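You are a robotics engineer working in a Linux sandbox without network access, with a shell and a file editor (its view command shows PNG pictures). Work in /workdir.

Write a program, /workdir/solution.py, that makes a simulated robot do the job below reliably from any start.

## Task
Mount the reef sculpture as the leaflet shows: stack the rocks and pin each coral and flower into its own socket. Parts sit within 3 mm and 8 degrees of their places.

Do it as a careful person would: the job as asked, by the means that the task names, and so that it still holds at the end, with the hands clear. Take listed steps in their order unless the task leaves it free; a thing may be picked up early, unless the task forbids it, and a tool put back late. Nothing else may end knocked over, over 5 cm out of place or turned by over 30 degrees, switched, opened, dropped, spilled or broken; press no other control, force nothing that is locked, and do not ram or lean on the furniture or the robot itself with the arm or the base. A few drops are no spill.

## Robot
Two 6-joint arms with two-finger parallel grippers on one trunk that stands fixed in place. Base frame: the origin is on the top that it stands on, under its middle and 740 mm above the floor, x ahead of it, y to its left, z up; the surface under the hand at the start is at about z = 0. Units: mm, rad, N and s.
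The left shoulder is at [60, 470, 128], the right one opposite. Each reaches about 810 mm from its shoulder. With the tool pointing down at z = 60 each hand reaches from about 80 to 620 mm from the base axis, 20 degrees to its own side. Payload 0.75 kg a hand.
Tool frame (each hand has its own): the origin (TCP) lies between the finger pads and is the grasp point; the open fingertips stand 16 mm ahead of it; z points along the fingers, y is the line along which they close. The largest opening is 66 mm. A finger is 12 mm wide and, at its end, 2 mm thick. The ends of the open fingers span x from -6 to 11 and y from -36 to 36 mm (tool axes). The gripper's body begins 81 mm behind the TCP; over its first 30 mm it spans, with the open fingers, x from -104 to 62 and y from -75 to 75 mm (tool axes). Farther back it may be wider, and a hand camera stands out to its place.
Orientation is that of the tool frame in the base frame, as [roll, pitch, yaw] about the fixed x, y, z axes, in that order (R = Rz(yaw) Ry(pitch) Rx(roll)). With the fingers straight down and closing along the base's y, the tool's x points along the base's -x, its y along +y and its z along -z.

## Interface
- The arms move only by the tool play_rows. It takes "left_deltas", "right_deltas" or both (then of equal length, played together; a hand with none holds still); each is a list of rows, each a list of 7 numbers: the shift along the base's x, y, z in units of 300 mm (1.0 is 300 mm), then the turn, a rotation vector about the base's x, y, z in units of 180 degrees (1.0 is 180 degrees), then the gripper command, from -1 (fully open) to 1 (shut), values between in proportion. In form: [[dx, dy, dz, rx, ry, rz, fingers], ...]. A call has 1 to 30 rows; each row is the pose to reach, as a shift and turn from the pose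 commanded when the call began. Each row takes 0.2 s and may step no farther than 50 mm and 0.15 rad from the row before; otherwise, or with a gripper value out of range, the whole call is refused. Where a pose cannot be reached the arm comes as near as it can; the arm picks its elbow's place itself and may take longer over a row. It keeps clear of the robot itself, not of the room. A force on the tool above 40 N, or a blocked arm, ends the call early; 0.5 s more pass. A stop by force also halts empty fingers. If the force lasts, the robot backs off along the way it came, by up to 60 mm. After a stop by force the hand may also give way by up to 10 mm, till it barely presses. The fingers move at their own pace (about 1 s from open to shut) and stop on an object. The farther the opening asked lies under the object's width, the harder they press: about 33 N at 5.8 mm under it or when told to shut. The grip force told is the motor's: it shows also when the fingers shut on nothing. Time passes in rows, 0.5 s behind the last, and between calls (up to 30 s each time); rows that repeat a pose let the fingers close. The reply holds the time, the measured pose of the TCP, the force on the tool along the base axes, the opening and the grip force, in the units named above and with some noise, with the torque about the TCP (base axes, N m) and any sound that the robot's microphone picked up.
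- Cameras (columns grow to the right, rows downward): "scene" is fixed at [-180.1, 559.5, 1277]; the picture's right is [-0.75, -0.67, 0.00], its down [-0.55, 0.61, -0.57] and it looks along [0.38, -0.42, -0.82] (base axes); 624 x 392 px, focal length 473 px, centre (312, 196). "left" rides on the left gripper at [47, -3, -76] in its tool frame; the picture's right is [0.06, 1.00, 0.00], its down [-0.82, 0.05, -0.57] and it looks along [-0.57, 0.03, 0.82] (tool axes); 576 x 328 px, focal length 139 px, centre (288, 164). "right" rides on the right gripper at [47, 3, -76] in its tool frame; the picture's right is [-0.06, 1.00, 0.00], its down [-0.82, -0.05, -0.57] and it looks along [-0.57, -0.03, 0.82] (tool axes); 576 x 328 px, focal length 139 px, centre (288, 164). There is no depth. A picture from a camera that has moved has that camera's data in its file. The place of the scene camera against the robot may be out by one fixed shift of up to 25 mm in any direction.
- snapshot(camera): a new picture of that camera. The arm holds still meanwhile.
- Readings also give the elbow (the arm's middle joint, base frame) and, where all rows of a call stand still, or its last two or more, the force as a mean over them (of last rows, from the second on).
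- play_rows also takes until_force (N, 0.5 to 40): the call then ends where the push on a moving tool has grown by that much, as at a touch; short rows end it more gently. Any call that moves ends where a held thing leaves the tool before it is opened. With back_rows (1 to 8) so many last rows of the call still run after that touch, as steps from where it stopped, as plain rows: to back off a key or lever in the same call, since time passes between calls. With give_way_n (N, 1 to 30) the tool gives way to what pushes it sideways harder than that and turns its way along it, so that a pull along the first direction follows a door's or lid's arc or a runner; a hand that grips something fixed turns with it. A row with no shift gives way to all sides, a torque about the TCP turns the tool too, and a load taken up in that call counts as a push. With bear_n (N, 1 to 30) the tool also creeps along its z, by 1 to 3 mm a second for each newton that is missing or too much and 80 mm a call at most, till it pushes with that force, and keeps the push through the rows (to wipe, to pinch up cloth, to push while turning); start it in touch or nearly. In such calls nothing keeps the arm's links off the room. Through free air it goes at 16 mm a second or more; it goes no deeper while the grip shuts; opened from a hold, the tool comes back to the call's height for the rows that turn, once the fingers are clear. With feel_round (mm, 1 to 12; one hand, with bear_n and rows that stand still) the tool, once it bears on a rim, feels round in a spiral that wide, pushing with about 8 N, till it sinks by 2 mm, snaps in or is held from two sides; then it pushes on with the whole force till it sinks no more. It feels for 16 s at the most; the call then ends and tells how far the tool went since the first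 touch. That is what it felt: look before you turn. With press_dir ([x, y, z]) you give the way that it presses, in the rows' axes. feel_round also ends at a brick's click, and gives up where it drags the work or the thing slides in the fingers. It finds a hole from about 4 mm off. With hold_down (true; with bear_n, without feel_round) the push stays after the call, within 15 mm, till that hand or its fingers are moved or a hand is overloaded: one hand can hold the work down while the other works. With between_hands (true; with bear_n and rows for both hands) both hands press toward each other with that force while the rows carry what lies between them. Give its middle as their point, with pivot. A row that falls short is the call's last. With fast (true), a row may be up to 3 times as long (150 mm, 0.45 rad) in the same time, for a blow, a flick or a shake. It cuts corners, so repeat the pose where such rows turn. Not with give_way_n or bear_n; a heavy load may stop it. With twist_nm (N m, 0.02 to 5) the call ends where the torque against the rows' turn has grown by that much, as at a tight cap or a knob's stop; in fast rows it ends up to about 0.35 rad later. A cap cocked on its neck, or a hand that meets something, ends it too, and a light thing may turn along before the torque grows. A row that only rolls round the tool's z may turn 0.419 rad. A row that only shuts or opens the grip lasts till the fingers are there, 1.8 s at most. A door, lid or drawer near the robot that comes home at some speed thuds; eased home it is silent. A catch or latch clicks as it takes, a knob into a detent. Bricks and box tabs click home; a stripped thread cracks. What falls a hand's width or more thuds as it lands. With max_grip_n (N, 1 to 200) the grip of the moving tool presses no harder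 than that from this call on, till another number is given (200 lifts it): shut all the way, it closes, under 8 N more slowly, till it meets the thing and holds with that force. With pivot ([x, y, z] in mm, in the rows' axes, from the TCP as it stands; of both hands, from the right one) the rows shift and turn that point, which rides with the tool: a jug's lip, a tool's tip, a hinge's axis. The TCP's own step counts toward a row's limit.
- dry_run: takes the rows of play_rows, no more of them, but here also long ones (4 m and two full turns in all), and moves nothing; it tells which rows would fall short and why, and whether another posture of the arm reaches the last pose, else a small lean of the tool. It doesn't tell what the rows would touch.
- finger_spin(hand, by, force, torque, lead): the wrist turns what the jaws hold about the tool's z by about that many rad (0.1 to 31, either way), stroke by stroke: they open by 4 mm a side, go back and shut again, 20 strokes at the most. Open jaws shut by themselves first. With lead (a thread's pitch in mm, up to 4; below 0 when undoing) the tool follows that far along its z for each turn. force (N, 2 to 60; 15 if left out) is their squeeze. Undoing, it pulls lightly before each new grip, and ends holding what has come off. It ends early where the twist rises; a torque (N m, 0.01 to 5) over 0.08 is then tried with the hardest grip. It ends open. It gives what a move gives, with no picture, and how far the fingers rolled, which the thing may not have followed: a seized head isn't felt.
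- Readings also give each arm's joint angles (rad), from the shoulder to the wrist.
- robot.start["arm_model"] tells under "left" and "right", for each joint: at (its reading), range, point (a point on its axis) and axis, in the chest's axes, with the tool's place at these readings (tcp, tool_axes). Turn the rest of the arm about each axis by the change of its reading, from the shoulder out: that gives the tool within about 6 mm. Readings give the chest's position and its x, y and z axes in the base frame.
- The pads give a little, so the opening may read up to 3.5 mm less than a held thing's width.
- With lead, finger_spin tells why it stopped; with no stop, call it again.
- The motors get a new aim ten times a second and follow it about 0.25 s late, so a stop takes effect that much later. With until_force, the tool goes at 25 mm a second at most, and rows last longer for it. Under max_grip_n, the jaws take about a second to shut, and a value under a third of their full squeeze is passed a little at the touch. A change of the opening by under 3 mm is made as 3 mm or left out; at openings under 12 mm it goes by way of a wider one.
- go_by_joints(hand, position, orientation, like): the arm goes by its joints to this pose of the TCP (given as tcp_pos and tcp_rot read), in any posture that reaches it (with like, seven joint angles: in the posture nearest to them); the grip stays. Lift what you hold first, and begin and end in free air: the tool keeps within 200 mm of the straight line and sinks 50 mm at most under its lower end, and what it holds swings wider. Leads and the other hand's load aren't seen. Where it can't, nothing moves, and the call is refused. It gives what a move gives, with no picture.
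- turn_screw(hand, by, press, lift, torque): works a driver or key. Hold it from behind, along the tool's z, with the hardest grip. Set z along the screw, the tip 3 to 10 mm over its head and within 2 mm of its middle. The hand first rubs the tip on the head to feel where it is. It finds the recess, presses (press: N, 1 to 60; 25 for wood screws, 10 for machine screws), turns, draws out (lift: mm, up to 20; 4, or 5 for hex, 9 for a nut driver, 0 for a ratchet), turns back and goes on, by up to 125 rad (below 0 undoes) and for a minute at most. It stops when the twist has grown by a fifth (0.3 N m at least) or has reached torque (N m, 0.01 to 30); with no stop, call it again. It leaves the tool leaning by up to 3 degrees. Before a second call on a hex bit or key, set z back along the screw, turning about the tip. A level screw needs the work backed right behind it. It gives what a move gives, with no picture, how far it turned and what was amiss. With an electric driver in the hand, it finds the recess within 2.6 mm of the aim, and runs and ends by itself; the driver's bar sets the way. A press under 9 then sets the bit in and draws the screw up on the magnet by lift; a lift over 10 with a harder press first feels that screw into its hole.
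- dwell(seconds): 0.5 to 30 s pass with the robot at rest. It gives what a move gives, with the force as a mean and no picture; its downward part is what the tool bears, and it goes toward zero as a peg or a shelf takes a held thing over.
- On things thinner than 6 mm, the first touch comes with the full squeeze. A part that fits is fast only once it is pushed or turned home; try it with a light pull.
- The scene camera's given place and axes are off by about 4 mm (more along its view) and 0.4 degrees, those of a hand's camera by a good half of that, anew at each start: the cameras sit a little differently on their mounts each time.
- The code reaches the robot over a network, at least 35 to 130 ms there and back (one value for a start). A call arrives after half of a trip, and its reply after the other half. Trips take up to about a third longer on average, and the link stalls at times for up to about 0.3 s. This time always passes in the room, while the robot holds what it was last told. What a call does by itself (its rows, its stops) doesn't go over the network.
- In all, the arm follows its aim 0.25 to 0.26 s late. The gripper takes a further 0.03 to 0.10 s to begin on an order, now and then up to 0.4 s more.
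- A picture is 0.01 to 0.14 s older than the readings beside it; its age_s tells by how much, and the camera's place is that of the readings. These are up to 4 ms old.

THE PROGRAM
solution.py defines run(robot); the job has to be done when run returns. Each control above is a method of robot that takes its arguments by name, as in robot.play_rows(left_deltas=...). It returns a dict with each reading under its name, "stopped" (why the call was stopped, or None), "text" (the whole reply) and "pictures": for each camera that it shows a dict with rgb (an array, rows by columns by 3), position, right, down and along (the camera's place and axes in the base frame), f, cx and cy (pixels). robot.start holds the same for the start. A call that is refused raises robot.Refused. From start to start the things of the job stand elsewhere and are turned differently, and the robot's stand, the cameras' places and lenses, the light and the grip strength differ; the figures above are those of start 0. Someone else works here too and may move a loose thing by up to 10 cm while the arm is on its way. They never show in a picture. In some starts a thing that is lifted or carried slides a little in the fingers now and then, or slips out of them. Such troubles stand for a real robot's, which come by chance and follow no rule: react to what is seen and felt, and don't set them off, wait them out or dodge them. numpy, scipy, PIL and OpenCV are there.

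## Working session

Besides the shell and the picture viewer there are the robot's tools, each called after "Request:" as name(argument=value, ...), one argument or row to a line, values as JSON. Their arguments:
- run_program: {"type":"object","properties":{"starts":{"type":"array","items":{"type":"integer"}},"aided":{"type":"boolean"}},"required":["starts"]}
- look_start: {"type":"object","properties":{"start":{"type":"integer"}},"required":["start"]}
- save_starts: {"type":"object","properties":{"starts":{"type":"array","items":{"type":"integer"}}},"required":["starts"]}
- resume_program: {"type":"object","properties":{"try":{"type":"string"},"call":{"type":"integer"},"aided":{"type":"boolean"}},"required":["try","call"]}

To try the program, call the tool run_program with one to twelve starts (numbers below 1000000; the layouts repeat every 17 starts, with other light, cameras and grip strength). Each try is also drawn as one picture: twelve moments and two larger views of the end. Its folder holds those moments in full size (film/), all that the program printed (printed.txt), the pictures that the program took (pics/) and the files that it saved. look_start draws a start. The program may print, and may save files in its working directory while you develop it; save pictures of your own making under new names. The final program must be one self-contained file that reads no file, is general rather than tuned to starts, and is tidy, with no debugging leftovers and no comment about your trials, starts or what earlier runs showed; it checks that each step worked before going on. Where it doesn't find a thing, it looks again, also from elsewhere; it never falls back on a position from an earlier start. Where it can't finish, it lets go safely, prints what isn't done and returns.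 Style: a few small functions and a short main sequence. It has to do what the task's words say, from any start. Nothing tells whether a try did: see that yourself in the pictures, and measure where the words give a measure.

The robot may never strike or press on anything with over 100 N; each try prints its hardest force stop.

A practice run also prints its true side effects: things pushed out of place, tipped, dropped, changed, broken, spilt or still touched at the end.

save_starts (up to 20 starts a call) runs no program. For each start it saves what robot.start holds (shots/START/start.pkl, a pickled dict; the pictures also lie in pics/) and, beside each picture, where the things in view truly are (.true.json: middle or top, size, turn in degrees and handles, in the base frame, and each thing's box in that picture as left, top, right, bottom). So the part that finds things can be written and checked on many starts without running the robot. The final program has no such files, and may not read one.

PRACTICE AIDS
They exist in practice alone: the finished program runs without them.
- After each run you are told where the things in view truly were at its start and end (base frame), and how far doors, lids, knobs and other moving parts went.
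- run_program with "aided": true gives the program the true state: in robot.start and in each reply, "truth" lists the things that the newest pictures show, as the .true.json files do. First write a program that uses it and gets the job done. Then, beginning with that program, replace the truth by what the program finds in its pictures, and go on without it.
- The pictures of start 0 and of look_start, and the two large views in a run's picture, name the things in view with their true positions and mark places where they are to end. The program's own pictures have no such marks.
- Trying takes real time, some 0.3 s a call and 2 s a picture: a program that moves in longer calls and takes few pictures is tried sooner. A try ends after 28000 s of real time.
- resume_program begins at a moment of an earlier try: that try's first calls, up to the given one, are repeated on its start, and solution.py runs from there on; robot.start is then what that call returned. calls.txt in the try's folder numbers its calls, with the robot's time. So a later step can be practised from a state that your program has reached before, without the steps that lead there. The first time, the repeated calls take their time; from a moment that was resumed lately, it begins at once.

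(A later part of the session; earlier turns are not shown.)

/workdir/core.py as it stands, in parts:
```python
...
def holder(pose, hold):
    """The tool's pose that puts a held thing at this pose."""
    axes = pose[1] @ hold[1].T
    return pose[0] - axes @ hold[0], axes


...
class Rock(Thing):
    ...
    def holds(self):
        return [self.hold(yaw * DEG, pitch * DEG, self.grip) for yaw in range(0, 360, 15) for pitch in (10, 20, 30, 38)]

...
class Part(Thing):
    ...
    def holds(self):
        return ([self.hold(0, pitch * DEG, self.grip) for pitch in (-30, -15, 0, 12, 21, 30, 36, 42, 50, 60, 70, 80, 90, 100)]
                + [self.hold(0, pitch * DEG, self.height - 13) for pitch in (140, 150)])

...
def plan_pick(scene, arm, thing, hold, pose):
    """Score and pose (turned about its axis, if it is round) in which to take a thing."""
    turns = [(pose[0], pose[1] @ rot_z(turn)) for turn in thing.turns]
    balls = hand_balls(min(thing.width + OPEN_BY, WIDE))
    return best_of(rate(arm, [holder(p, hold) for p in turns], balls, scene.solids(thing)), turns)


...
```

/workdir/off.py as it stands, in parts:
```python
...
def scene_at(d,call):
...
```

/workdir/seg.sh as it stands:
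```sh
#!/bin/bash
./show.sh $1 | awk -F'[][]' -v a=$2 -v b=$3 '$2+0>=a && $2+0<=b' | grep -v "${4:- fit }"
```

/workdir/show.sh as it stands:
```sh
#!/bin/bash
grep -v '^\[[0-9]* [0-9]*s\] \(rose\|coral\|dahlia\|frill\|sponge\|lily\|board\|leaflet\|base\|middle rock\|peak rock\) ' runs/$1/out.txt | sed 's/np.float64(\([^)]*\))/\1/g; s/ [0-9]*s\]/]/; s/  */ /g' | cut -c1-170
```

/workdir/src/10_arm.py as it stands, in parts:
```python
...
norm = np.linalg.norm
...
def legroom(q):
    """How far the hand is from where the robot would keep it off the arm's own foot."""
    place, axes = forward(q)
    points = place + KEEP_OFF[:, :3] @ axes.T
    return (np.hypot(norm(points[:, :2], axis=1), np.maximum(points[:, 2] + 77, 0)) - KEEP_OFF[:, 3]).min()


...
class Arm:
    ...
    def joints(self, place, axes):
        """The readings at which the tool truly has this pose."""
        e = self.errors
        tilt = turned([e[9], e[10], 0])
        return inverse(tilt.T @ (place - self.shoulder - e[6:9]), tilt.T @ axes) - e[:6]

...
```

```bash
cd /workdir && export OMP_NUM_THREADS=1 OPENBLAS_NUM_THREADS=1; ./seg.sh 016_start14 0 5000 | grep "TROUBLE\|=====\|short\|grip \|lay\|examined" | cut -c1-170| tail -62; cat exp/e9.py | head -50
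```

```text
[689] short can: row 22 (row 22: the arm would meet the robot's body; short by 17.0 mm and 0.0 rad)
[692] short can: row 5 (row 5: the arm would meet the robot's body; short by 3.0 mm and 0.0 rad)
[694] short can: row 2 (row 2: the arm would meet the robot's body; short by 3.0 mm and 0.0 rad)
[696] short can: row 2 (row 2: the arm would meet the robot's body; short by 5.0 mm and 0.0 rad)
[697] TROUBLE the right arm cannot take that posture
[797] ===== rose base [-85.6 -34.3 -13. ]
[801] TROUBLE the right arm was stopped: None
[901] ===== rose base [-85.6 -34.3 -13. ]
[907] examined rose True [ 166.9 -393.7 33.5] 180 -123
[907] grip rose right score -5.96 pick -6.79 hold 150.0
[908] short can: row 23 (row 23: the arm would meet the robot's body; short by 12.0 mm and 0.0 rad)
[909] TROUBLE the right arm cannot take that posture
[1009] ===== coral base [-85.6 34.3 -13. ]
[1016] examined coral True [429.1 515. -0.2] 0 -136
[1016] grip coral left score 8.94 pick 6.89 hold 36.0
[1025] at grip [ 0.5 0.7 -0.5]
[1046] ===== coral middle rock [ 43.8 -35.8 -13. ]
[1052] examined coral True [221.2 378.8 2.7] 66 91
[1052] grip coral left score 6.71 pick 5.52 hold 100.0
[1063] at grip [ 0.1 -0.1 -0. ]
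[1067] lay 7.05 [162.4 -61.2 2.7] [-0.7 -0.6 0.4]
[1076] ===== coral middle rock [ 43.8 -35.8 -13. ]
[1083] examined coral True [164. -59.1 2.1] 66 -137
[1083] grip coral right score 8.77 pick 6.9 hold 36.0
[1093] at grip [0.1 0.3 0.3]
[1118] ===== dahlia middle rock [ 43.8 35.8 -13. ]
[1124] examined dahlia True [ 391.9 -344.2 6.8] 0 -27
[1124] grip dahlia right score 8.58 pick 7.67 hold 21.0
[1132] at grip [ 0. 0.7 -0.4]
[1151] ===== rose middle rock [ 0. -64.1 -13. ]
[1157] examined rose True [ 402.5 -528.9 0.5] 0 3
[1157] grip rose right score 9.23 pick 7.07 hold 30.0
[1167] at grip [-0.1 0.5 -0.6]
[1188] ===== sponge middle rock [ 0. 64.1 -13. ]
[1194] examined sponge True [ 243.2 -268.5 7.2] 0 105
[1194] grip sponge right score 9.04 pick 7.32 hold 30.0
[1202] at grip [-0.4 0. 0. ]
[1222] ===== rose middle rock [-43.8 35.8 -13. ]
[1228] examined rose True [518.8 31.6 2.4] 58 -64
[1228] TROUBLE the rose cannot be gripped where it is
[1328] ===== rose middle rock [-43.8 35.8 -13. ]
[1335] examined rose True [520.6 30.2 2.5] 58 -62
[1335] TROUBLE the rose cannot be gripped where it is
[1434] ===== rose middle rock [-43.8 35.8 -13. ]
[1440] examined rose True [519.1 31.9 2.2] 58 -64
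[1440] TROUBLE the rose cannot be gripped where it is
[1540] ===== frill middle rock [-43.8 -35.8 -13. ]
[1546] examined frill True [ 222.5 -506.4 -0.1] 0 -142
[1546] grip frill right score 9.31 pick 7.14 hold 30.0
[1555] at grip [ 0.5 0.3 -0.3]
[1577] ===== lily peak rock [ 0. 0. -13.]
[1583] examined lily True [ 317.6 -269.4 6.8] 0 148
[1583] grip lily right score 9.22 pick 7.12 hold 30.0
[1592] at grip [-0.1 0.5 -0.5]
[1622] ===== rose base [-85.6 -34.3 -13. ]
[1628] examined rose True [ 166.7 -393.4 33.2] 180 -132
[1628] grip rose right score -10.6 pick -11.43 hold 150.0
[1629] short can: row 22 (row 22: the arm would meet the robot's body; short by 16.0 mm and 0.0 rad)
[1632] short can: row 5 (row 5: the arm would meet the robot's body; short by 4.0 mm and 0.0 rad)
[1634] short can: row 2 (row 2: the arm would meet the robot's body; short by 5.0 mm and 0.0 rad)
[1636] short can: row 1 (row 1: the arm would meet the robot's body; short by 3.0 mm and 0.017 rad)
[1637] TROUBLE the right arm cannot take that posture
import pickle
def run(robot):
    arm=Arm(robot,"left");arm.anchor();out=[];rng=np.random.default_rng(1);a=-0.8
    arm.travel([arm.joints(arm.shoulder*[1,1,0]+[300*np.cos(a),300*np.sin(a),200],tool(a,0))])
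    lim=lambda q:(q>LOWEST).all() and (q<HIGHEST).all()
    while len(out)<700:
        z=rng.choice([rng.uniform(5,110),rng.uniform(5,260)]);pitch=rng.uniform(-50,70);yaw=rng.uniform(0,360);roll=rng.choice([0,0,rng.uniform(-30,30)]);g=rng.choice([46,66])
        ax=tool(a+yaw*DEG,pitch*DEG)@rot_z(roll*DEG)
        P=lambda r:arm.shoulder*[1,1,0]+[r*np.cos(a),r*np.sin(a),z]
        r0=max(200,170+200*ax[:2,2]@[np.cos(a),np.sin(a)])+70
        qs=[arm.joints(P(r),ax) for r in np.linspace(r0,r0-160,22)]
        n=next((k for k,q in enumerate(qs) if not lim(q) or (k and abs(q-qs[k-1]).max()>0.4)),22)
        if n<12: continue
        qs=list(np.linspace(arm.aim,qs[0],9)[1:-1])+qs[:n]
        place,axes=forward(arm.aim)
        rows=[np.r_[(b-place)/300,turn_of(m@axes.T)/np.pi,1-2*g/66].tolist() for b,m in map(forward,qs)]
        try: t=robot.dry_run(left_deltas=rows)["text"]
        except robot.Refused as e: t=str(e)
        out.append((z,pitch,yaw,g,qs,t))
    pickle.dump(out,open("probe.pkl","wb"))
```

```bash
cd /workdir && export OMP_NUM_THREADS=1 OPENBLAS_NUM_THREADS=1; ./seg.sh 016_start14 680 912 | cut -c1-150;  ./seg.sh 016_start14 0 680 | grep "TROUBLE\|=====\|short\|grip \|lay\|examined" | cut -c1-170| tail -42; cat > g1.py <<'EOF'
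from off import *
S=scene_at('016_start14',int(sys.argv[1]))
t=min(S.parts,key=lambda p:norm(p.place[:2]-[float(sys.argv[2]),float(sys.argv[3])]));print(t.name,t.place,t.axes[:,2])
print([(p.name,p.place.round()) for p in S.parts if p is not t and norm(p.place-t.place)<120])
for a in S.arms:
  for h in t.holds():
    sc,pose=plan_pick(S,a,t,h,t.pose)
    if sc>-np.inf:
        P=holder(pose,h);q=a.joints(*P);print(a.side,round(np.degrees(np.arctan2(-h[1][0,2],-h[1][2,2]))),round(sc,1),'q',q,'leg',legroom(q).round(),'tool z',P[1][:,2])
EOF
python g1.py 690 167 -393
```

```text
[682] seated sponge True [-0.3 -0.2 -1.4]
[682] ===== rose base [-85.6 -34.3 -13. ]
[688] rose [(0.7, 180), (0.63, 58), (0.62, 58), (0.61, 58)]
[688] examined rose True [ 166.9 -393.5 33. ] 180 -135
[688] grip rose right score -2.82 pick -3.65 hold 150.0
[689] short can: row 22 (row 22: the arm would meet the robot's body; short by 17.0 mm and 0.0 rad)
[692] short can: row 5 (row 5: the arm would meet the robot's body; short by 3.0 mm and 0.0 rad)
[694] short can: row 2 (row 2: the arm would meet the robot's body; short by 3.0 mm and 0.0 rad)
[696] short can: row 2 (row 2: the arm would meet the robot's body; short by 5.0 mm and 0.0 rad)
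[697] TROUBLE the right arm cannot take that posture
[797] dropped
[797] ===== rose base [-85.6 -34.3 -13. ]
[801] TROUBLE the right arm was stopped: None
[901] dropped
[901] ===== rose base [-85.6 -34.3 -13. ]
[907] examined rose True [ 166.9 -393.7 33.5] 180 -123
[907] grip rose right score -5.96 pick -6.79 hold 150.0
[908] short can: row 23 (row 23: the arm would meet the robot's body; short by 12.0 mm and 0.0 rad)
[909] TROUBLE the right arm cannot take that posture
[144] ===== peak rock middle rock [ 0. 0. 37.]
[150] examined peak rock True [246.1 182.7 56.9] 0 0
[150] grip peak rock left score 9.72 pick 7.87 hold 20.0
[158] at grip [-0. -0.2 -0. ]
[184] ===== rose base [ 85.6 34.3 -13. ]
[191] examined rose True [ 242.9 -342.9 6.9] 0 -33
[191] grip rose right score 7.39 pick 8.0 hold 12.0
[199] at grip [-0.1 -0. 0.2]
[242] TROUBLE the rose does not sit right
[342] ===== rose base [ 85.6 34.3 -13. ]
[348] examined rose True [ 499.3 -210.2 -0.4] 0 -134
[348] grip rose right score 7.13 pick 7.17 hold 12.0
[356] at grip [-0.4 0.7 0.4]
[409] short can: row 1 (row 1: the arm is stretched; short by 0.0 mm and 0.07 rad)
[412] ===== frill base [ 85.6 -34.3 -13. ]
[418] examined frill True [ 618.6 -312.8 -0.2] 0 4
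[418] grip frill right score 8.43 pick 6.87 hold 36.0
[426] at grip [ 0.5 -0. -0.6]
[451] ===== coral base [ 52.9 -90. -13. ]
[457] examined coral True [ 465.2 -543.8 -0.1] 0 -41
[457] grip coral right score 8.8 pick 6.89 hold 36.0
[467] at grip [0.5 0.4 0.7]
[492] ===== sponge base [ 52.9 90. -13. ]
[499] examined sponge True [116.3 320.8 -0. ] 0 3
[499] grip sponge left score 8.9 pick 7.09 hold 36.0
[509] at grip [ 0.7 -0.5 0.4]
[530] ===== dahlia base [ 0. -111. -13.]
[537] examined dahlia True [ 635. -396.1 0.2] 0 -83
[537] grip dahlia right score 9.04 pick 7.51 hold 30.0
[545] at grip [-0.2 0.1 0.1]
[568] ===== dahlia base [ 0. 111. -13.]
[575] examined dahlia True [326. 181. 7.] 0 173
[575] grip dahlia left score 9.32 pick 7.19 hold 30.0
[585] at grip [ 0. -0. -0.3]
[605] ===== frill base [-52.9 90. -13. ]
[611] examined frill True [246.5 257. 6.7] 0 76
[611] grip frill left score 9.41 pick 7.23 hold 30.0
[620] at grip [-0.6 0.1 -0.2]
[641] ===== sponge base [-52.9 -90. -13. ]
[648] examined sponge True [ 517. -400.3 16.1] 90 -34
[648] grip sponge right score 5.79 pick 4.28 hold 60.0
[657] at grip [ 0.5 -0.1 -0.1]
rose [ 167.39 -395.11   33.73] [-0.  0. -1.]
[]
right 140 -6.0 q [0.29 0.1  2.47 0.23 1.25 0.18] leg -0.0 tool z [-0.64  0.   -0.77]
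right 150 -2.4 q [ 0.41 -0.04  2.53  0.16  1.15  0.17] leg 1.0 tool z [-0.49 -0.09 -0.87]
```

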